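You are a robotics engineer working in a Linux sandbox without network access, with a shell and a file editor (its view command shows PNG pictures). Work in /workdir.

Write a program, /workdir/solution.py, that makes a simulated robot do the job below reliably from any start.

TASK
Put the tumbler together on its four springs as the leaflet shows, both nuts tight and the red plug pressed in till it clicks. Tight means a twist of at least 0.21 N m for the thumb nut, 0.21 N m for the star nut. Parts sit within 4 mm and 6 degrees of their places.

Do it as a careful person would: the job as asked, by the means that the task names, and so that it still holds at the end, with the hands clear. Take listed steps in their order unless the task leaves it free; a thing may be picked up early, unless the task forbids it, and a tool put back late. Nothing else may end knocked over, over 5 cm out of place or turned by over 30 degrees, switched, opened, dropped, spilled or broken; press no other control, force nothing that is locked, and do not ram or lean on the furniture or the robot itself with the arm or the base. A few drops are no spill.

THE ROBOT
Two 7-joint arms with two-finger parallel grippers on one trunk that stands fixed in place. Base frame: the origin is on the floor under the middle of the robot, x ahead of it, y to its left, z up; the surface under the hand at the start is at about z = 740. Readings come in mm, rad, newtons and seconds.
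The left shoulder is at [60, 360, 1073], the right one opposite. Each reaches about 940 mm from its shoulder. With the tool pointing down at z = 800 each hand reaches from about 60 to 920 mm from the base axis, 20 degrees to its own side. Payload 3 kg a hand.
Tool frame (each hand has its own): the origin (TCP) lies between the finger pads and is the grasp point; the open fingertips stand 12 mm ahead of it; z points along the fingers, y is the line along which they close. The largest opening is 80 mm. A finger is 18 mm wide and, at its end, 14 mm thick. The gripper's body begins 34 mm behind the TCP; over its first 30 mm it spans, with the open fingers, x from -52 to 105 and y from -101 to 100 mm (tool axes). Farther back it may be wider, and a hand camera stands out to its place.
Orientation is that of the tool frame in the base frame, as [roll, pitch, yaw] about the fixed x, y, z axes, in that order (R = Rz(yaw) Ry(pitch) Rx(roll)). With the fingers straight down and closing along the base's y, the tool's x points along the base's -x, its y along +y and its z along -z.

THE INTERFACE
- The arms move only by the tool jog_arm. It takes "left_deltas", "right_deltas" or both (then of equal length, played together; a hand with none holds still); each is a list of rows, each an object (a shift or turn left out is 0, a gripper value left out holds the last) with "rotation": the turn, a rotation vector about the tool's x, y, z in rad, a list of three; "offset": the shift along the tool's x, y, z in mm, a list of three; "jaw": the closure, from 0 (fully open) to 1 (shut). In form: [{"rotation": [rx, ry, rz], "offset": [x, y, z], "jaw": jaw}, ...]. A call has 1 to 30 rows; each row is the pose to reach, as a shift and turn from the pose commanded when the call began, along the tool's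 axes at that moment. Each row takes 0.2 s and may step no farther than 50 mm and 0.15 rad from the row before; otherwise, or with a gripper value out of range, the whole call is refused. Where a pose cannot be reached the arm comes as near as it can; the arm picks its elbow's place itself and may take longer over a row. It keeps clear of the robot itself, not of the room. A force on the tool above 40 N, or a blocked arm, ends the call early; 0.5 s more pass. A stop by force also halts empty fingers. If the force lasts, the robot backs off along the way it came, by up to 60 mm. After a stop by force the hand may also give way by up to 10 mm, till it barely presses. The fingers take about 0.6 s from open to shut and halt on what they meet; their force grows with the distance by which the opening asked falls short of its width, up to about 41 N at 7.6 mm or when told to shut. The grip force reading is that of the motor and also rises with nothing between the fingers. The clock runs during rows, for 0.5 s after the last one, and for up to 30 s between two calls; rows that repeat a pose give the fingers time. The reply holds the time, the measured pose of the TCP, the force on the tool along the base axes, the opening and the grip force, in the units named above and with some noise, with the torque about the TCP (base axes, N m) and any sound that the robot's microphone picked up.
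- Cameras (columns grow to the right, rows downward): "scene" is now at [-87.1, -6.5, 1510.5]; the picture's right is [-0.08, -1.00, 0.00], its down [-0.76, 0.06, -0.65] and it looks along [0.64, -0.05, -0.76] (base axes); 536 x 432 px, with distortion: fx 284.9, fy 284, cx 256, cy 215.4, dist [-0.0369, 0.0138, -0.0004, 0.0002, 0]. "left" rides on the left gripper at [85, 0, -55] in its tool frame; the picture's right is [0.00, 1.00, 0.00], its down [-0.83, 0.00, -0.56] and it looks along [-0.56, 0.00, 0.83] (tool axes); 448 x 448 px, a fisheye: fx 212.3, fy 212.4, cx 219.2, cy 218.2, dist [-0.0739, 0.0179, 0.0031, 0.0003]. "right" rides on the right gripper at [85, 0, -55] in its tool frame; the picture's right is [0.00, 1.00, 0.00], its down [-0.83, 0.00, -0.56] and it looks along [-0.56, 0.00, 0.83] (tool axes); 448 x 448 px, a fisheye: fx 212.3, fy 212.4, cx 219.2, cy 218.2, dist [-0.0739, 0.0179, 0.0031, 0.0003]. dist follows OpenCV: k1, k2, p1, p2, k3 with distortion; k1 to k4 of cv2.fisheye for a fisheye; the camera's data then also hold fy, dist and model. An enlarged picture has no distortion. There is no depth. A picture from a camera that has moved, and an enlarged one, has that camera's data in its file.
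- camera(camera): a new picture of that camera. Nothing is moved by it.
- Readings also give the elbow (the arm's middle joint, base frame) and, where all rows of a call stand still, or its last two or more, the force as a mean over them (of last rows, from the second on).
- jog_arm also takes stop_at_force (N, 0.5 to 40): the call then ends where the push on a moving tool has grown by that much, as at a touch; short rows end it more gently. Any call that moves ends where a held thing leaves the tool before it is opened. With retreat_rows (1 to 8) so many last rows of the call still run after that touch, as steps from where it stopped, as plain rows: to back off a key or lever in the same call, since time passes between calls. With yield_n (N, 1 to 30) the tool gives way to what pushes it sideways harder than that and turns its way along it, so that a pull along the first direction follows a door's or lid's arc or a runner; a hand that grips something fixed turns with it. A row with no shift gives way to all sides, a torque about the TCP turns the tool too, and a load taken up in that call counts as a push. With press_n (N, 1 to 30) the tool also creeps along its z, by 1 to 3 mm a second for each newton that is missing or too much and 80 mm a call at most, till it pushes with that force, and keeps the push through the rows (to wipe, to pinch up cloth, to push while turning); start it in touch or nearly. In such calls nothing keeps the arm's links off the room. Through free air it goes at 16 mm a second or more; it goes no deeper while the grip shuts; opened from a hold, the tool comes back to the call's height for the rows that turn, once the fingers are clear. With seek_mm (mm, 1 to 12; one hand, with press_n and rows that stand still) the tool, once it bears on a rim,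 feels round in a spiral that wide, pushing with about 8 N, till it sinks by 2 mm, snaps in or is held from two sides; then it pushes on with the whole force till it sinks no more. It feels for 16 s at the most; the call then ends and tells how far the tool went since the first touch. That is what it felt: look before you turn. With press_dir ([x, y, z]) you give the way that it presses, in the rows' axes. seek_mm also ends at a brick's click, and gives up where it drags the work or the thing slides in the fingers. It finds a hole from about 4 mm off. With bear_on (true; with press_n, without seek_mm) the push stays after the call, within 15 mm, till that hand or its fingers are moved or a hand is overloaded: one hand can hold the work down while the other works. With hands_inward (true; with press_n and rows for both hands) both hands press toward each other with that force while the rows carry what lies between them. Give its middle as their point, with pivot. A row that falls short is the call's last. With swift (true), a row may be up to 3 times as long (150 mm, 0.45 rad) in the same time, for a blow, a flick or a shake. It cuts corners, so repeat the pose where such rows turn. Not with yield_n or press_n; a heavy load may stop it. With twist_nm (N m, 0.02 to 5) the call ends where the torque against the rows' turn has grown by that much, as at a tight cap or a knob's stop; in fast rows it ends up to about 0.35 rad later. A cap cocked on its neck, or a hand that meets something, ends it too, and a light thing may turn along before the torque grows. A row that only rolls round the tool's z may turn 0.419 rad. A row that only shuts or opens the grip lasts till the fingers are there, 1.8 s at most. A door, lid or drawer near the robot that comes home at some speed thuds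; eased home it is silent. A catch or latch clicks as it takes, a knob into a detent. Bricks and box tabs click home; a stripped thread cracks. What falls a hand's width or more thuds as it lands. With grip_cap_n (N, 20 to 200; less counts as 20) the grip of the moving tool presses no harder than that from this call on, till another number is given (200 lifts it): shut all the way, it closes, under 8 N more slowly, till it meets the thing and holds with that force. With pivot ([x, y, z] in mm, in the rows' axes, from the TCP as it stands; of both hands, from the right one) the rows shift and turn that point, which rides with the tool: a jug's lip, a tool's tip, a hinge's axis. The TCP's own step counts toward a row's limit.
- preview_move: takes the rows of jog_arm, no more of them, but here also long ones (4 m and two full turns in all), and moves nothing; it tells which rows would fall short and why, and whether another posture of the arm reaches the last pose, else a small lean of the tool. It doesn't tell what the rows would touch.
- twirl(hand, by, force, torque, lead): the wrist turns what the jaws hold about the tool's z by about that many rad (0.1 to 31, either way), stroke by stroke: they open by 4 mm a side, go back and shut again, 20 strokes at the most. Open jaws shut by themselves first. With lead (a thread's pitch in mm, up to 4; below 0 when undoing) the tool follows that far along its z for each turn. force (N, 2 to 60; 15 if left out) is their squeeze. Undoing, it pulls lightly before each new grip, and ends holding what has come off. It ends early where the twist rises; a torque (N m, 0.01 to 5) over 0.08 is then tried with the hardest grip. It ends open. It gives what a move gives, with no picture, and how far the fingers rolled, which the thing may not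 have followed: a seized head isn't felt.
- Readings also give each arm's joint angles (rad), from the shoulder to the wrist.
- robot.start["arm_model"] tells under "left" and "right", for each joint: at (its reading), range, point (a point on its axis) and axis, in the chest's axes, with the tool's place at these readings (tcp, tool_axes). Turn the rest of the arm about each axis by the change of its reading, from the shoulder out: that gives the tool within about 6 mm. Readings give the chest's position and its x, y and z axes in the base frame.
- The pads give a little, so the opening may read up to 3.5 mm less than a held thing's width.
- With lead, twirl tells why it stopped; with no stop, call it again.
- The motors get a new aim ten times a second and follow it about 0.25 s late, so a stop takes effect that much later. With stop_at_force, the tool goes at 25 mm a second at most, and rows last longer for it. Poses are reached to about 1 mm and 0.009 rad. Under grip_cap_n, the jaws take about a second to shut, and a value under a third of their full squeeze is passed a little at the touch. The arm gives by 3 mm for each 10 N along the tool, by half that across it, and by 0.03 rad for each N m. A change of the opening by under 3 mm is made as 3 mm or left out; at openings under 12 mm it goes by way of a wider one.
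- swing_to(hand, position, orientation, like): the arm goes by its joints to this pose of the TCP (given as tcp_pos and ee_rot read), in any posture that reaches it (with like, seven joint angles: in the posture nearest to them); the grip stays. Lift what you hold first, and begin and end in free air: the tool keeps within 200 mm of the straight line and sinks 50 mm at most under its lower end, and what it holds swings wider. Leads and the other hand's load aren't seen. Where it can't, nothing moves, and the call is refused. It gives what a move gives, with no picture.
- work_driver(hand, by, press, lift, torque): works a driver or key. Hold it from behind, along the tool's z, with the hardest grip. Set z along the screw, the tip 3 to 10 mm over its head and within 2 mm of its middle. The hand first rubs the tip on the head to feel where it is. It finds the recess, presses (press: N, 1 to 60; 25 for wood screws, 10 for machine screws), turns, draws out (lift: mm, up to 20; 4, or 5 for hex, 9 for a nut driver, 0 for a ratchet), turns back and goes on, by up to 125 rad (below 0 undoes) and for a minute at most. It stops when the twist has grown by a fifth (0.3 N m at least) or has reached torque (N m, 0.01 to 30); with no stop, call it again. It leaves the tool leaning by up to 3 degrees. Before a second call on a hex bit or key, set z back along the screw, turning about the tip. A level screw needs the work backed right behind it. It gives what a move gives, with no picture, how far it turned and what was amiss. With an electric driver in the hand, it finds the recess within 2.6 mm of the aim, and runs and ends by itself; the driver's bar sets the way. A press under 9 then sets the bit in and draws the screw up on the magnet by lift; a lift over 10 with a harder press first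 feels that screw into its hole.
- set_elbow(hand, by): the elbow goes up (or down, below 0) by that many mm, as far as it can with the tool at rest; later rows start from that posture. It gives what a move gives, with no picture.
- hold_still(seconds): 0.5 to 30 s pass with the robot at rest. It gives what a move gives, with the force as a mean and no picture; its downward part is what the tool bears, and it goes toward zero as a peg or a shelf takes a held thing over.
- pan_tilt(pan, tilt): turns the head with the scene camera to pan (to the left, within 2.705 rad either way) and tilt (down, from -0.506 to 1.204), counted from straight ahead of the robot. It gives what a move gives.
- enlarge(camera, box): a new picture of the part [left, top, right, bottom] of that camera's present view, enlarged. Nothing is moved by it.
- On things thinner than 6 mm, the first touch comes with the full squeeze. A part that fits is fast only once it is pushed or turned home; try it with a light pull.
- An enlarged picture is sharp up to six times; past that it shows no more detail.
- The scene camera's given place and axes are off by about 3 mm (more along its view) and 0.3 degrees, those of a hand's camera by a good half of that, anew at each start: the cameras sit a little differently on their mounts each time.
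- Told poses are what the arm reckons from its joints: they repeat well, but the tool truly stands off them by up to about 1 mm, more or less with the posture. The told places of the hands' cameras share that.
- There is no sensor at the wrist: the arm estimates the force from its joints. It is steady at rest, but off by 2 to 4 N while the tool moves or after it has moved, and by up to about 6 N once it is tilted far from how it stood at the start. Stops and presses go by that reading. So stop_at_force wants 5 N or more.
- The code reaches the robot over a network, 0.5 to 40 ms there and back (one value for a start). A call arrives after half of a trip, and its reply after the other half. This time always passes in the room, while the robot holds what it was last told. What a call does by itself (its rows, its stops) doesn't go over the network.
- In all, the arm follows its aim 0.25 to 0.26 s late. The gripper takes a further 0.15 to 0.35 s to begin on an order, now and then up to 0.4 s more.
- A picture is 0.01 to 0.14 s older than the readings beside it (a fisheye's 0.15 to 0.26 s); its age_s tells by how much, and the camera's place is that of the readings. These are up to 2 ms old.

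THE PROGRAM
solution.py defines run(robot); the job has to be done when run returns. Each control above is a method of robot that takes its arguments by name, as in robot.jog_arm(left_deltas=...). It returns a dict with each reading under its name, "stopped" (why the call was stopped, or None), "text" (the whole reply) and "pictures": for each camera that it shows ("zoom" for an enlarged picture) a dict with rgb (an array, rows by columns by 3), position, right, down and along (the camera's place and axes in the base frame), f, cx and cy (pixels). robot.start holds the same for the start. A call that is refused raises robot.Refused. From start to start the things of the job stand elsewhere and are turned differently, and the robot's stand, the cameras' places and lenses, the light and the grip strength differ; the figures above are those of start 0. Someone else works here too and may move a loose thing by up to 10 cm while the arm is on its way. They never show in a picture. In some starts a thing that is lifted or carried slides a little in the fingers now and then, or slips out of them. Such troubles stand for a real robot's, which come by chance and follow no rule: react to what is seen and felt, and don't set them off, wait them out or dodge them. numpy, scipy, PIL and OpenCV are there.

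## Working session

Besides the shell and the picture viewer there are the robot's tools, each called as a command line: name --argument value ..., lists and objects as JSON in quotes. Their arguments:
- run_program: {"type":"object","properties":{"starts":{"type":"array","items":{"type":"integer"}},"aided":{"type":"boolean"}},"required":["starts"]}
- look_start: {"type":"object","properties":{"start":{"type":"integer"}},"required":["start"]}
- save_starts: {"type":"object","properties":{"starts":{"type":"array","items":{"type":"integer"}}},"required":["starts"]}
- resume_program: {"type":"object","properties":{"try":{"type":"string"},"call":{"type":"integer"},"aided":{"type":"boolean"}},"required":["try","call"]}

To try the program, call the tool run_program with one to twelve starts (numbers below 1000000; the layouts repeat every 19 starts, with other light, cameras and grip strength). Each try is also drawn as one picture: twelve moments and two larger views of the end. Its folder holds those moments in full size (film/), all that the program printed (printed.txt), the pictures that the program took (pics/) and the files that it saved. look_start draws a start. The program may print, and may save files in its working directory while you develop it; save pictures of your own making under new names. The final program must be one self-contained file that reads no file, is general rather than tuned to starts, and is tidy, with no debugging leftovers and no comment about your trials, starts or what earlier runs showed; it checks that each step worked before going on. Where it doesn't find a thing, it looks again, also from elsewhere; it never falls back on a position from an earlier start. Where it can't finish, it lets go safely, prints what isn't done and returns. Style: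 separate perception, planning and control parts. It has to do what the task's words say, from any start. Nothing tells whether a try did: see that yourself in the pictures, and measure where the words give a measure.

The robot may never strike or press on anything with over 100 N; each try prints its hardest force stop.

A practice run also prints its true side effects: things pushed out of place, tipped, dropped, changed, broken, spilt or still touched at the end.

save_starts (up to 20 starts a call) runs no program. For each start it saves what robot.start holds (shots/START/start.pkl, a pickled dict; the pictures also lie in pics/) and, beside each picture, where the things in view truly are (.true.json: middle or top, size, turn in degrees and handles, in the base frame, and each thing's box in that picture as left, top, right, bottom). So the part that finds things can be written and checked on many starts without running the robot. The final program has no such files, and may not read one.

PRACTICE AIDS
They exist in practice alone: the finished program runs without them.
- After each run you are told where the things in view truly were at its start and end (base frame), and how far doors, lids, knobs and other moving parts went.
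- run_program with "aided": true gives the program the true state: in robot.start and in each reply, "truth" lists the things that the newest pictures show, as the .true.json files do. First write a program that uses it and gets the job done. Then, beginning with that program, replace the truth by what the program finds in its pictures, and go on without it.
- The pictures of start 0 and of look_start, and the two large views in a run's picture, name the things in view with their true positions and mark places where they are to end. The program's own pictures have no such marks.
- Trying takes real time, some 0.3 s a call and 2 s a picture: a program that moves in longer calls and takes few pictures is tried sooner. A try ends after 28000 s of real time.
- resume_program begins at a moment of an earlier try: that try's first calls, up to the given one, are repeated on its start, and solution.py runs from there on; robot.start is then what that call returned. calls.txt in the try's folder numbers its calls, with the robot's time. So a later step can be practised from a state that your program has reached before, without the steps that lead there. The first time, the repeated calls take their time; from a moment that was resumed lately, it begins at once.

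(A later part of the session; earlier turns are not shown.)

run_program --starts '[91,92,93,94,95,96,97,98,99,100,101,102]'

```text
start 91: the program ran to its end; ended at 1321 s after 680 calls; force stops 0; side effects: none; picture: runs/038_start91/film.png
truly, at the start (base frame, mm): tumbler base middle [580.0, -130.0, 776.0], turned -87.0 degrees; coil spring middle [713.0, -157.0, 755.0], turned 40.0 degrees; coil spring middle [588.0, -29.0, 755.0], turned -2.0 degrees; coil spring middle [693.0, -261.0, 755.0], turned 34.0 degrees; coil spring middle [756.0, -121.0, 755.0], turned -25.0 degrees; shaker plate middle [715.0, 40.0, 796.0], turned -94.0 degrees; tumbler bowl middle [464.0, 73.0, 770.0], turned -74.0 degrees; clamp washer middle [837.0, -428.0, 744.0], turned -129.0 degrees; tumbler lid middle [575.0, -331.0, 751.0], turned -98.0 degrees; rubber washer middle [433.0, -167.0, 744.0], turned 51.0 degrees; thumb nut middle [704.0, -309.0, 747.0], turned -4.0 degrees; star nut middle [739.0, -378.0, 749.0], turned 114.0 degrees; filler plug middle [728.0, -73.0, 749.0], turned -147.0 degrees; copper fan pendant middle [505.0, 225.0, 770.0], turned -90.0 degrees; black fan pendant middle [541.0, 225.0, 770.0], turned -90.0 degrees; gold fan pendant middle [577.0, 225.0, 770.0], turned -90.0 degrees
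truly, at the end (base frame, mm): tumbler base middle [580.0, -130.0, 776.0], turned -87.0 degrees; coil spring middle [609.0, -99.0, 815.0], turned 2.0 degrees; coil spring middle [551.0, -160.0, 815.0], turned 140.0 degrees; coil spring middle [611.0, -158.0, 815.0], turned -156.0 degrees; coil spring middle [549.0, -101.0, 815.0], turned -22.0 degrees; shaker plate middle [580.0, -130.0, 877.0], turned 1.0 degrees; tumbler bowl middle [580.0, -130.0, 865.0], turned -131.0 degrees; clamp washer middle [580.0, -130.0, 874.0], turned -131.0 degrees; tumbler lid middle [581.0, -130.0, 901.0], turned -86.0 degrees; rubber washer middle [579.0, -130.0, 917.0], turned -100.0 degrees; thumb nut middle [580.0, -130.0, 886.0], turned -31.0 degrees; star nut middle [580.0, -130.0, 930.0], turned 90.0 degrees; filler plug middle [583.0, -170.0, 902.0], turned -145.0 degrees; cloth middle [596.0, -567.0, 756.0], its own corners [[549.0, -660.0, 752.0], [600.0, -649.0, 755.0], [592.0, -460.0, 741.0], [530.0, -553.0, 741.0]], 28% lying open; rack foot middle [605.0, 430.0, 859.0], turned -90.0 degrees; hook bar middle [497.0, 430.0, 748.0], turned -90.0 degrees
The tumbler is put together.
calls 680 real 2541 fitted 12

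start 92: the program ran to its end; ended at 1414 s after 703 calls; force stops 0; side effects: none; picture: runs/038_start92/film.png
truly, at the start (base frame, mm): tumbler base middle [594.0, -102.0, 776.0], turned 86.0 degrees; coil spring middle [550.0, 76.0, 755.0], turned -138.0 degrees; coil spring middle [633.0, 200.0, 755.0], turned 13.0 degrees; coil spring middle [705.0, -221.0, 755.0], turned 150.0 degrees; coil spring middle [691.0, -278.0, 755.0], turned -20.0 degrees; shaker plate middle [709.0, 59.0, 796.0], turned 171.0 degrees; tumbler bowl middle [430.0, 111.0, 770.0], turned -67.0 degrees; clamp washer middle [427.0, -69.0, 744.0], turned 139.0 degrees; tumbler lid middle [469.0, -283.0, 751.0], turned -100.0 degrees; rubber washer middle [753.0, -96.0, 744.0], turned 156.0 degrees; thumb nut middle [748.0, -283.0, 747.0], turned -155.0 degrees; star nut middle [781.0, -363.0, 749.0], turned 115.0 degrees; filler plug middle [477.0, -130.0, 749.0], turned 82.0 degrees; copper fan pendant middle [613.0, 275.0, 770.0], turned -90.0 degrees; gold fan pendant middle [577.0, 275.0, 770.0], turned -90.0 degrees; black fan pendant middle [649.0, 275.0, 770.0], turned -90.0 degrees
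truly, at the end (base frame, mm): tumbler base middle [594.0, -102.0, 776.0], turned 86.0 degrees; coil spring middle [566.0, -70.0, 815.0], turned -44.0 degrees; coil spring middle [562.0, -129.0, 815.0], turned 17.0 degrees; coil spring middle [626.0, -75.0, 815.0], turned 175.0 degrees; coil spring middle [621.0, -134.0, 815.0], turned -117.0 degrees; shaker plate middle [594.0, -102.0, 877.0], turned -93.0 degrees; tumbler bowl middle [593.0, -102.0, 865.0], turned 179.0 degrees; clamp washer middle [593.0, -102.0, 874.0], turned 178.0 degrees; tumbler lid middle [594.0, -103.0, 901.0], turned 86.0 degrees; rubber washer middle [593.0, -102.0, 917.0], turned -68.0 degrees; thumb nut middle [594.0, -102.0, 886.0], turned 90.0 degrees; star nut middle [594.0, -102.0, 930.0], turned -31.0 degrees; filler plug middle [596.0, -63.0, 902.0], turned 8.0 degrees; cloth middle [596.0, -517.0, 756.0], its own corners [[549.0, -610.0, 752.0], [600.0, -599.0, 755.0], [592.0, -410.0, 741.0], [530.0, -503.0, 741.0]], 28% lying open; rack foot middle [605.0, 480.0, 859.0], turned -90.0 degrees; hook bar middle [497.0, 480.0, 748.0], turned -90.0 degrees
The tumbler is put together.
calls 703 real 2525 fitted 12

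start 93: the program ran to its end; ended at 1456 s after 760 calls; force stops 0; side effects: none; picture: runs/038_start93/film.png
truly, at the start (base frame, mm): tumbler base middle [597.0, -19.0, 776.0], turned -94.0 degrees; coil spring middle [763.0, -194.0, 755.0], turned 114.0 degrees; coil spring middle [598.0, -158.0, 755.0], turned -165.0 degrees; coil spring middle [377.0, -94.0, 755.0], turned 132.0 degrees; coil spring middle [725.0, -19.0, 755.0], turned 41.0 degrees; shaker plate middle [642.0, 155.0, 796.0], turned 170.0 degrees; tumbler bowl middle [367.0, 131.0, 770.0], turned -109.0 degrees; clamp washer middle [713.0, -350.0, 744.0], turned 60.0 degrees; tumbler lid middle [393.0, -240.0, 751.0], turned -173.0 degrees; rubber washer middle [768.0, -47.0, 744.0], turned 96.0 degrees; thumb nut middle [443.0, -48.0, 747.0], turned 41.0 degrees; star nut middle [592.0, -256.0, 749.0], turned -90.0 degrees; filler plug middle [725.0, -132.0, 749.0], turned -91.0 degrees; copper fan pendant middle [613.0, 325.0, 770.0], turned -90.0 degrees; black fan pendant middle [649.0, 325.0, 770.0], turned -90.0 degrees; gold fan pendant middle [577.0, 325.0, 770.0], turned -90.0 degrees
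truly, at the end (base frame, mm): tumbler base middle [597.0, -19.0, 776.0], turned -94.0 degrees; coil spring middle [629.0, 9.0, 815.0], turned -73.0 degrees; shaker plate middle [598.0, -20.0, 877.0], turned 87.0 degrees; tumbler bowl middle [597.0, -19.0, 865.0], turned -169.0 degrees; clamp washer middle [598.0, -19.0, 874.0], turned 21.0 degrees; tumbler lid middle [598.0, -20.0, 901.0], turned -91.0 degrees; rubber washer middle [599.0, -20.0, 917.0], turned 100.0 degrees; thumb nut middle [598.0, -20.0, 886.0], turned 27.0 degrees; star nut middle [598.0, -20.0, 930.0], turned -172.0 degrees; filler plug middle [597.0, -60.0, 902.0], turned 14.0 degrees; rack foot middle [605.0, 530.0, 859.0], turned -90.0 degrees; hook bar middle [497.0, 530.0, 748.0], turned -90.0 degrees; cloth middle [596.0, -467.0, 756.0], its own corners [[549.0, -560.0, 752.0], [600.0, -549.0, 755.0], [592.0, -360.0, 741.0], [530.0, -453.0, 741.0]], 28% lying open; leaflet middle [819.0, -620.0, 873.0], turned -90.0 degrees; hook bar middle [711.0, 530.0, 748.0], turned -90.0 degrees; gold fan pendant middle [577.0, 325.0, 770.0], turned -90.0 degrees
While trying to fit the thumb nut: the thumb nut slipped out of the fingers.
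While trying to fit the lid: the fingers missed the lid.
The tumbler is put together.
calls 760 real 2522 fitted 12

start 94: the program ran to its end; ended at 1276 s after 627 calls; force stops 0; side effects: none; picture: runs/038_start94/film.png
truly, at the start (base frame, mm): tumbler base middle [591.0, 45.0, 776.0], turned 158.0 degrees; coil spring middle [685.0, -88.0, 755.0], turned 49.0 degrees; coil spring middle [727.0, -97.0, 755.0], turned 91.0 degrees; coil spring middle [748.0, -15.0, 755.0], turned 138.0 degrees; coil spring middle [565.0, 221.0, 755.0], turned 162.0 degrees; shaker plate middle [680.0, 254.0, 796.0], turned -79.0 degrees; tumbler bowl middle [457.0, 270.0, 770.0], turned 3.0 degrees; clamp washer middle [369.0, -12.0, 744.0], turned -166.0 degrees; tumbler lid middle [519.0, -147.0, 751.0], turned -2.0 degrees; rubber washer middle [639.0, -141.0, 744.0], turned -9.0 degrees; thumb nut middle [461.0, -3.0, 747.0], turned 19.0 degrees; star nut middle [753.0, -202.0, 749.0], turned 13.0 degrees; filler plug middle [415.0, 120.0, 749.0], turned 53.0 degrees; cloth middle [596.0, -367.0, 756.0], its own corners [[549.0, -460.0, 752.0], [600.0, -449.0, 755.0], [592.0, -260.0, 741.0], [530.0, -353.0, 741.0]], 28% lying open; black fan pendant middle [541.0, 425.0, 770.0], turned -90.0 degrees; copper fan pendant middle [505.0, 425.0, 770.0], turned -90.0 degrees
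truly, at the end (base frame, mm): tumbler base middle [591.0, 45.0, 776.0], turned 157.0 degrees; coil spring middle [607.0, 5.0, 815.0], turned -135.0 degrees; coil spring middle [630.0, 60.0, 815.0], turned 82.0 degrees; coil spring middle [576.0, 84.0, 815.0], turned 87.0 degrees; coil spring middle [552.0, 29.0, 815.0], turned -84.0 degrees; shaker plate middle [591.0, 44.0, 877.0], turned 67.0 degrees; tumbler bowl middle [591.0, 44.0, 865.0], turned -94.0 degrees; clamp washer middle [591.0, 43.0, 874.0], turned -70.0 degrees; tumbler lid middle [591.0, 44.0, 901.0], turned 158.0 degrees; rubber washer middle [590.0, 44.0, 917.0], turned 9.0 degrees; thumb nut middle [591.0, 44.0, 886.0], turned 157.0 degrees; star nut middle [591.0, 44.0, 930.0], turned -141.0 degrees; filler plug middle [554.0, 59.0, 902.0], turned -39.0 degrees; rack foot middle [605.0, 630.0, 859.0], turned -90.0 degrees; gold fan pendant middle [577.0, 425.0, 770.0], turned -90.0 degrees; black fan pendant middle [541.0, 425.0, 770.0], turned -90.0 degrees
The tumbler is put together.
calls 627 real 2412 fitted 12

start 95: the program ran to its end; ended at 1648 s after 890 calls; force stops 0; side effects: none; picture: runs/038_start95/film.png
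truly, at the start (base frame, mm): tumbler base middle [539.0, -16.0, 776.0], turned -107.0 degrees; coil spring middle [377.0, 72.0, 755.0], turned 113.0 degrees; coil spring middle [346.0, -108.0, 755.0], turned 156.0 degrees; coil spring middle [669.0, -228.0, 755.0], turned 125.0 degrees; coil spring middle [641.0, -326.0, 755.0], turned -132.0 degrees; shaker plate middle [708.0, 68.0, 796.0], turned -100.0 degrees; tumbler bowl middle [555.0, 165.0, 770.0], turned -90.0 degrees; clamp washer middle [664.0, -106.0, 744.0], turned -64.0 degrees; tumbler lid middle [559.0, -217.0, 751.0], turned 179.0 degrees; rubber washer middle [730.0, -86.0, 744.0], turned -168.0 degrees; thumb nut middle [671.0, -167.0, 747.0], turned 42.0 degrees; star nut middle [768.0, -335.0, 749.0], turned -111.0 degrees; filler plug middle [405.0, -178.0, 749.0], turned 134.0 degrees; cloth middle [596.0, -467.0, 756.0], its own corners [[549.0, -560.0, 752.0], [600.0, -549.0, 755.0], [592.0, -360.0, 741.0], [530.0, -453.0, 741.0]], 28% lying open; gold fan pendant middle [577.0, 325.0, 770.0], turned -90.0 degrees; copper fan pendant middle [613.0, 325.0, 770.0], turned -90.0 degrees
truly, at the end (base frame, mm): tumbler base middle [539.0, -16.0, 776.0], turned -107.0 degrees; coil spring middle [576.0, 3.0, 815.0], turned 5.0 degrees; shaker plate middle [539.0, -15.0, 877.0], turned -108.0 degrees; tumbler bowl middle [538.0, -15.0, 865.0], turned 130.0 degrees; tumbler lid middle [538.0, -16.0, 901.0], turned -106.0 degrees; rubber washer middle [538.0, -16.0, 917.0], turned 152.0 degrees; star nut middle [539.0, -15.0, 930.0], turned -160.0 degrees; filler plug middle [527.0, -54.0, 902.0], turned -122.0 degrees; rack foot middle [605.0, 530.0, 859.0], turned -90.0 degrees; hook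 bar middle [497.0, 530.0, 748.0], turned -90.0 degrees; cloth middle [596.0, -467.0, 756.0], its own corners [[549.0, -560.0, 752.0], [600.0, -549.0, 755.0], [592.0, -360.0, 741.0], [530.0, -453.0, 741.0]], 29% lying open; leaflet middle [819.0, -620.0, 873.0], turned -90.0 degrees; hook bar middle [711.0, 530.0, 748.0], turned -90.0 degrees; gold fan pendant middle [577.0, 325.0, 770.0], turned -90.0 degrees; black fan pendant middle [541.0, 325.0, 770.0], turned -90.0 degrees; copper fan pendant middle [613.0, 325.0, 770.0], turned -90.0 degrees
While trying to fit the spring: the spring slipped out of the fingers.
While trying to fit the rubber washer: the rubber washer slipped out of the fingers.
The tumbler is put together.
calls 890 real 2921 fitted 12

start 96: the program ran to its end; ended at 1325 s after 673 calls; force stops 0; side effects: none; picture: runs/038_start96/film.png
truly, at the start (base frame, mm): tumbler base middle [629.0, -15.0, 776.0], turned 5.0 degrees; coil spring middle [701.0, -129.0, 755.0], turned -19.0 degrees; coil spring middle [753.0, -59.0, 755.0], turned -151.0 degrees; coil spring middle [753.0, 9.0, 755.0], turned -33.0 degrees; coil spring middle [724.0, -299.0, 755.0], turned -88.0 degrees; shaker plate middle [711.0, 166.0, 796.0], turned -98.0 degrees; tumbler bowl middle [389.0, 43.0, 770.0], turned 99.0 degrees; clamp washer middle [600.0, -140.0, 744.0], turned 7.0 degrees; tumbler lid middle [452.0, -211.0, 751.0], turned 55.0 degrees; rubber washer middle [896.0, -277.0, 744.0], turned -27.0 degrees; thumb nut middle [724.0, -188.0, 747.0], turned -67.0 degrees; star nut middle [634.0, -248.0, 749.0], turned 50.0 degrees; filler plug middle [366.0, -79.0, 749.0], turned -21.0 degrees; cloth middle [596.0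, -467.0, 756.0], its own corners [[549.0, -560.0, 752.0], [600.0, -549.0, 755.0], [592.0, -360.0, 741.0], [530.0, -453.0, 741.0]], 28% lying open; black fan pendant middle [649.0, 325.0, 770.0], turned -90.0 degrees; gold fan pendant middle [685.0, 325.0, 770.0], turned -90.0 degrees
truly, at the end (base frame, mm): tumbler base middle [629.0, -15.0, 776.0], turned 5.0 degrees; coil spring middle [597.0, 11.0, 815.0], turned -40.0 degrees; coil spring middle [602.0, -48.0, 815.0], turned -152.0 degrees; coil spring middle [662.0, -42.0, 815.0], turned 28.0 degrees; coil spring middle [656.0, 17.0, 815.0], turned -41.0 degrees; shaker plate middle [629.0, -16.0, 877.0], turned 5.0 degrees; tumbler bowl middle [629.0, -17.0, 865.0], turned 64.0 degrees; clamp washer middle [628.0, -16.0, 874.0], turned -144.0 degrees; tumbler lid middle [630.0, -16.0, 901.0], turned 6.0 degrees; rubber washer middle [629.0, -16.0, 917.0], turned -154.0 degrees; thumb nut middle [629.0, -16.0, 886.0], turned -104.0 degrees; star nut middle [629.0, -16.0, 930.0], turned -28.0 degrees; filler plug middle [669.0, -12.0, 902.0], turned 144.0 degrees; rack foot middle [605.0, 530.0, 859.0], turned -90.0 degrees; hook bar middle [497.0, 530.0, 748.0], turned -90.0 degrees; cloth middle [596.0, -467.0, 756.0], its own corners [[549.0, -560.0, 752.0], [600.0, -549.0, 755.0], [592.0, -360.0, 741.0], [530.0, -453.0, 741.0]], 28% lying open
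The tumbler is put together.
calls 673 real 2417 fitted 12

start 97: the program ran to its end; ended at 1543 s after 814 calls; force stops 0; side effects: none; picture: runs/038_start97/film.png
truly, at the start (base frame, mm): tumbler base middle [734.0, 64.0, 776.0], turned -78.0 degrees; coil spring middle [532.0, 112.0, 755.0], turned -140.0 degrees; coil spring middle [780.0, -67.0, 755.0], turned 85.0 degrees; coil spring middle [854.0, 81.0, 755.0], turned -39.0 degrees; coil spring middle [616.0, 103.0, 755.0], turned -2.0 degrees; shaker plate middle [792.0, 300.0, 796.0], turned 87.0 degrees; tumbler bowl middle [616.0, 263.0, 770.0], turned -35.0 degrees; clamp washer middle [528.0, -96.0, 744.0], turned 93.0 degrees; tumbler lid middle [655.0, -115.0, 751.0], turned -90.0 degrees; rubber washer middle [823.0, -183.0, 744.0], turned 13.0 degrees; thumb nut middle [832.0, -69.0, 747.0], turned -102.0 degrees; star nut middle [770.0, -248.0, 749.0], turned 49.0 degrees; filler plug middle [474.0, 129.0, 749.0], turned 171.0 degrees; copper fan pendant middle [605.0, 425.0, 770.0], turned -90.0 degrees; black fan pendant middle [641.0, 425.0, 770.0], turned -90.0 degrees; gold fan pendant middle [677.0, 425.0, 770.0], turned -90.0 degrees
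truly, at the end (base frame, mm): tumbler base middle [734.0, 64.0, 776.0], turned -78.0 degrees; coil spring middle [769.0, 40.0, 815.0], turned 146.0 degrees; coil spring middle [699.0, 87.0, 815.0], turned 56.0 degrees; coil spring middle [711.0, 29.0, 815.0], turned -123.0 degrees; coil spring middle [757.0, 98.0, 815.0], turned 33.0 degrees; shaker plate middle [734.0, 63.0, 877.0], turned 100.0 degrees; tumbler bowl middle [734.0, 64.0, 865.0], turned -85.0 degrees; clamp washer middle [734.0, 63.0, 874.0], turned 28.0 degrees; tumbler lid middle [734.0, 64.0, 901.0], turned -79.0 degrees; rubber washer middle [735.0, 64.0, 917.0], turned 23.0 degrees; thumb nut middle [734.0, 63.0, 886.0], turned -164.0 degrees; star nut middle [734.0, 63.0, 930.0], turned 10.0 degrees; filler plug middle [742.0, 25.0, 902.0], turned -118.0 degrees; copper fan pendant middle [605.0, 425.0, 770.0], turned -90.0 degrees; hook bar middle [597.0, 630.0, 748.0], turned -90.0 degrees; black fan pendant middle [641.0, 425.0, 770.0], turned -90.0 degrees
The tumbler is put together.
calls 814 real 2632 fitted 12

start 98: the program ran to its end; ended at 1590 s after 812 calls; force stops 0; side effects: none; picture: runs/038_start98/film.png
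truly, at the start (base frame, mm): tumbler base middle [690.0, 25.0, 776.0], turned -90.0 degrees; coil spring middle [554.0, 100.0, 755.0], turned -77.0 degrees; coil spring middle [842.0, -135.0, 755.0], turned 112.0 degrees; coil spring middle [765.0, -336.0, 755.0], turned -118.0 degrees; coil spring middle [854.0, 78.0, 755.0], turned -30.0 degrees; shaker plate middle [801.0, 195.0, 796.0], turned -86.0 degrees; tumbler bowl middle [602.0, 237.0, 770.0], turned -171.0 degrees; clamp washer middle [788.0, -87.0, 744.0], turned 164.0 degrees; tumbler lid middle [638.0, -151.0, 751.0], turned -81.0 degrees; rubber washer middle [834.0, -182.0, 744.0], turned 152.0 degrees; thumb nut middle [837.0, 25.0, 747.0], turned 168.0 degrees; star nut middle [766.0, -214.0, 749.0], turned -149.0 degrees; filler plug middle [449.0, -81.0, 749.0], turned -44.0 degrees; gold fan pendant middle [677.0, 375.0, 770.0], turned -90.0 degrees; black fan pendant middle [641.0, 375.0, 770.0], turned -90.0 degrees; copper fan pendant middle [713.0, 375.0, 770.0], turned -90.0 degrees
truly, at the end (base frame, mm): tumbler base middle [690.0, 25.0, 776.0], turned -90.0 degrees; shaker plate middle [690.0, 25.0, 877.0], turned -2.0 degrees; tumbler bowl middle [691.0, 25.0, 865.0], turned 78.0 degrees; clamp washer middle [690.0, 26.0, 874.0], turned -124.0 degrees; tumbler lid middle [690.0, 25.0, 901.0], turned -90.0 degrees; rubber washer middle [690.0, 25.0, 917.0], turned -157.0 degrees; thumb nut middle [690.0, 25.0, 886.0], turned 176.0 degrees; star nut middle [690.0, 25.0, 930.0], turned 164.0 degrees; filler plug middle [690.0, -15.0, 902.0], turned -74.0 degrees; hook bar middle [597.0, 580.0, 748.0], turned -90.0 degrees; rack foot middle [705.0, 580.0, 859.0], turned -90.0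 degrees; copper fan pendant middle [605.0, 375.0, 770.0], turned -90.0 degrees; black fan pendant middle [641.0, 375.0, 770.0], turned -90.0 degrees; gold fan pendant middle [677.0, 375.0, 770.0], turned -90.0 degrees; cloth middle [696.0, -417.0, 756.0], its own corners [[650.0, -510.0, 752.0], [700.0, -499.0, 755.0], [692.0, -310.0, 741.0], [630.0, -403.0, 741.0]], 28% lying open; copper fan pendant middle [713.0, 375.0, 770.0], turned -90.0 degrees
While trying to fit the bowl: the bowl is not where it was seen.
The tumbler is put together.
calls 812 real 2768 fitted 12

start 99: the program ran to its end; ended at 1443 s after 743 calls; force stops 0; side effects: none; picture: runs/038_start99/film.png
truly, at the start (base frame, mm): tumbler base middle [612.0, -7.0, 776.0], turned 87.0 degrees; coil spring middle [434.0, -60.0, 755.0], turned 134.0 degrees; coil spring middle [535.0, -120.0, 755.0], turned 90.0 degrees; coil spring middle [662.0, -119.0, 755.0], turned -47.0 degrees; coil spring middle [762.0, -32.0, 755.0], turned -88.0 degrees; shaker plate middle [715.0, 153.0, 796.0], turned -87.0 degrees; tumbler bowl middle [491.0, 180.0, 770.0], turned -16.0 degrees; clamp washer middle [716.0, -170.0, 744.0], turned -143.0 degrees; tumbler lid middle [581.0, -249.0, 751.0], turned -175.0 degrees; rubber washer middle [801.0, -339.0, 744.0], turned -13.0 degrees; thumb nut middle [698.0, -292.0, 747.0], turned -81.0 degrees; star nut middle [847.0, -279.0, 749.0], turned 154.0 degrees; filler plug middle [381.0, -30.0, 749.0], turned 80.0 degrees; gold fan pendant middle [685.0, 325.0, 770.0], turned -90.0 degrees; black fan pendant middle [649.0, 325.0, 770.0], turned -90.0 degrees; eye nut middle [750.0, 295.0, 764.0], turned -90.0 degrees
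truly, at the end (base frame, mm): tumbler base middle [612.0, -7.0, 776.0], turned 87.0 degrees; coil spring middle [644.0, 20.0, 815.0], turned -138.0 degrees; shaker plate middle [611.0, -7.0, 877.0], turned 175.0 degrees; tumbler bowl middle [612.0, -8.0, 865.0], turned -97.0 degrees; tumbler lid middle [611.0, -7.0, 901.0], turned 86.0 degrees; rubber washer middle [612.0, -8.0, 917.0], turned 0.0 degrees; star nut middle [611.0, -7.0, 930.0], turned -34.0 degrees; filler plug middle [614.0, 33.0, 902.0], turned 61.0 degrees; rack foot middle [605.0, 530.0, 859.0], turned -90.0 degrees; hook bar middle [497.0, 530.0, 748.0], turned -90.0 degrees; cloth middle [596.0, -467.0, 756.0], its own corners [[549.0, -560.0, 752.0], [600.0, -549.0, 755.0], [592.0, -360.0, 741.0], [530.0, -453.0, 741.0]], 28% lying open; leaflet middle [819.0, -620.0, 873.0], turned -90.0 degrees; hook bar middle [711.0, 530.0, 748.0], turned -90.0 degrees; gold fan pendant middle [577.0, 325.0, 770.0], turned -90.0 degrees; black fan pendant middle [541.0, 325.0, 770.0], turned -90.0 degrees; copper fan pendant middle [613.0, 325.0, 770.0], turned -90.0 degrees
While trying to fit the plug: the fingers missed the plug.
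The tumbler is put together.
calls 743 real 2542 fitted 12

start 100: the program ran to its end; ended at 1435 s after 716 calls; force stops 0; side effects: none; picture: runs/038_start100/film.png
truly, at the start (base frame, mm): tumbler base middle [679.0, 74.0, 776.0], turned -91.0 degrees; coil spring middle [846.0, 16.0, 755.0], turned -83.0 degrees; coil spring middle [462.0, 177.0, 755.0], turned -179.0 degrees; coil spring middle [488.0, 57.0, 755.0], turned 16.0 degrees; coil spring middle [793.0, 49.0, 755.0], turned -154.0 degrees; shaker plate middle [800.0, 228.0, 796.0], turned -87.0 degrees; tumbler bowl middle [655.0, 265.0, 770.0], turned -90.0 degrees; clamp washer middle [568.0, -11.0, 744.0], turned 150.0 degrees; tumbler lid middle [598.0, -132.0, 751.0], turned -89.0 degrees; rubber washer middle [751.0, -185.0, 744.0], turned -165.0 degrees; thumb nut middle [551.0, 97.0, 747.0], turned -125.0 degrees; star nut middle [792.0, -264.0, 749.0], turned 179.0 degrees; filler plug middle [799.0, -59.0, 749.0], turned -141.0 degrees; copper fan pendant middle [605.0, 425.0, 770.0], turned -90.0 degrees; black fan pendant middle [641.0, 425.0, 770.0], turned -90.0 degrees; gold fan pendant middle [677.0, 425.0, 770.0], turned -90.0 degrees
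truly, at the end (base frame, mm): tumbler base middle [679.0, 74.0, 776.0], turned -91.0 degrees; coil spring middle [649.0, 45.0, 815.0], turned 155.0 degrees; coil spring middle [708.0, 43.0, 815.0], turned 66.0 degrees; coil spring middle [709.0, 102.0, 815.0], turned 20.0 degrees; coil spring middle [650.0, 104.0, 815.0], turned -123.0 degrees; shaker plate middle [679.0, 73.0, 877.0], turned 179.0 degrees; tumbler bowl middle [679.0, 74.0, 865.0], turned 176.0 degrees; clamp washer middle [679.0, 73.0, 874.0], turned -74.0 degrees; tumbler lid middle [680.0, 73.0, 901.0], turned -90.0 degrees; rubber washer middle [679.0, 73.0, 917.0], turned 23.0 degrees; thumb nut middle [679.0, 73.0, 886.0], turned 69.0 degrees; star nut middle [679.0, 73.0, 930.0], turned 68.0 degrees; filler plug middle [680.0, 33.0, 902.0], turned -18.0 degrees; copper fan pendant middle [605.0, 425.0, 770.0], turned -90.0 degrees; hook bar middle [597.0, 630.0, 748.0], turned -90.0 degrees; black fan pendant middle [641.0, 425.0, 770.0], turned -90.0 degrees
The tumbler is put together.
calls 716 real 2614 fitted 12

start 101: the program ran to its end; ended at 1358 s after 755 calls; force stops 0; side effects: none; picture: runs/038_start101/film.png
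truly, at the start (base frame, mm): tumbler base middle [576.0, 53.0, 776.0], turned -88.0 degrees; coil spring middle [447.0, 153.0, 755.0], turned 148.0 degrees; coil spring middle [441.0, -68.0, 755.0], turned 80.0 degrees; coil spring middle [695.0, -288.0, 755.0], turned 97.0 degrees; coil spring middle [729.0, -135.0, 755.0], turned -142.0 degrees; shaker plate middle [703.0, 262.0, 796.0], turned -99.0 degrees; tumbler bowl middle [464.0, 279.0, 770.0], turned 119.0 degrees; clamp washer middle [379.0, 94.0, 744.0], turned -80.0 degrees; tumbler lid middle [572.0, -122.0, 751.0], turned -84.0 degrees; rubber washer middle [718.0, -187.0, 744.0], turned 156.0 degrees; thumb nut middle [759.0, -76.0, 747.0], turned 103.0 degrees; star nut middle [797.0, -244.0, 749.0], turned 9.0 degrees; filler plug middle [450.0, 93.0, 749.0], turned 109.0 degrees; cloth middle [596.0, -367.0, 756.0], its own corners [[549.0, -460.0, 752.0], [600.0, -449.0, 755.0], [592.0, -260.0, 741.0], [530.0, -353.0, 741.0]], 28% lying open; copper fan pendant middle [505.0, 425.0, 770.0], turned -90.0 degrees; black fan pendant middle [541.0, 425.0, 770.0], turned -90.0 degrees
truly, at the end (base frame, mm): tumbler base middle [576.0, 53.0, 776.0], turned -88.0 degrees; shaker plate middle [576.0, 53.0, 877.0], turned 180.0 degrees; tumbler bowl middle [575.0, 53.0, 865.0], turned -18.0 degrees; tumbler lid middle [576.0, 52.0, 901.0], turned -84.0 degrees; rubber washer middle [718.0, -187.0, 744.0], turned 156.0 degrees; star nut middle [797.0, -244.0, 749.0], turned 9.0 degrees; filler plug middle [450.0, 93.0, 749.0], turned 109.0 degrees; rack foot middle [605.0, 630.0, 859.0], turned -90.0 degrees; gold fan pendant middle [577.0, 425.0, 770.0], turned -90.0 degrees; black fan pendant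 middle [541.0, 425.0, 770.0], turned -90.0 degrees; hook bar middle [497.0, 630.0, 748.0], turned -90.0 degrees; copper fan pendant middle [613.0, 425.0, 770.0], turned -90.0 degrees; copper fan pendant middle [505.0, 425.0, 770.0], turned -90.0 degrees; black fan pendant middle [649.0, 425.0, 770.0], turned -90.0 degrees; leaflet middle [819.0, -520.0, 873.0], turned -90.0 degrees; gold fan pendant middle [685.0, 425.0, 770.0], turned -90.0 degrees
While trying to fit the bowl: the bowl slipped out of the fingers.
While trying to fit the lid: the lid slipped out of the fingers.
While trying to fit the lid: the lid slipped out of the fingers.
While trying to fit the lid: the lid is not to be seen.
While trying to fit the lid: the lid is not to be seen.
While trying to fit the lid: the lid is not to be seen.
While trying to fit the lid: the lid is not to be seen.
While trying to fit the lid: the lid is not to be seen.
While trying to fit the lid: the lid is not to be seen.
Stopped: could not fit the lid. Not fitted: lid, rubber washer, star nut, plug.
calls 755 real 2141 fitted 8

start 102: the program ran to its end; ended at 1374 s after 721 calls; force stops 0; side effects: none; picture: runs/038_start102/film.png
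truly, at the start (base frame, mm): tumbler base middle [555.0, 89.0, 776.0], turned -101.0 degrees; coil spring middle [672.0, 89.0, 755.0], turned -107.0 degrees; coil spring middle [393.0, 82.0, 755.0], turned 55.0 degrees; coil spring middle [765.0, -176.0, 755.0], turned 142.0 degrees; coil spring middle [730.0, 98.0, 755.0], turned -161.0 degrees; shaker plate middle [716.0, 285.0, 796.0], turned 80.0 degrees; tumbler bowl middle [519.0, 284.0, 770.0], turned -69.0 degrees; clamp washer middle [560.0, -187.0, 744.0], turned 16.0 degrees; tumbler lid middle [436.0, -101.0, 751.0], turned 76.0 degrees; rubber washer middle [654.0, -84.0, 744.0], turned 156.0 degrees; thumb nut middle [694.0, 31.0, 747.0], turned 89.0 degrees; star nut middle [727.0, -87.0, 749.0], turned -71.0 degrees; filler plug middle [656.0, -30.0, 749.0], turned -148.0 degrees; cloth middle [596.0, -367.0, 756.0], its own corners [[549.0, -460.0, 752.0], [600.0, -449.0, 755.0], [592.0, -260.0, 741.0], [530.0, -353.0, 741.0]], 28% lying open; copper fan pendant middle [505.0, 425.0, 770.0], turned -90.0 degrees; black fan pendant middle [541.0, 425.0, 770.0], turned -90.0 degrees
truly, at the end (base frame, mm): tumbler base middle [555.0, 89.0, 776.0], turned -102.0 degrees; coil spring middle [520.0, 67.0, 815.0], turned 39.0 degrees; coil spring middle [578.0, 54.0, 815.0], turned -56.0 degrees; coil spring middle [590.0, 111.0, 815.0], turned 30.0 degrees; coil spring middle [532.0, 125.0, 815.0], turned -145.0 degrees; shaker plate middle [555.0, 89.0, 877.0], turned -12.0 degrees; tumbler bowl middle [555.0, 89.0, 865.0], turned -159.0 degrees; clamp washer middle [555.0, 89.0, 874.0], turned -126.0 degrees; tumbler lid middle [555.0, 89.0, 901.0], turned -103.0 degrees; rubber washer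 middle [555.0, 89.0, 917.0], turned 64.0 degrees; thumb nut middle [555.0, 89.0, 886.0], turned 91.0 degrees; star nut middle [555.0, 89.0, 930.0], turned -121.0 degrees; filler plug middle [546.0, 50.0, 902.0], turned -65.0 degrees; rack foot middle [605.0, 630.0, 859.0], turned -90.0 degrees; gold fan pendant middle [577.0, 425.0, 770.0], turned -90.0 degrees; black fan pendant middle [541.0, 425.0, 770.0], turned -90.0 degrees
The tumbler is put together.
calls 721 real 2495 fitted 12
```

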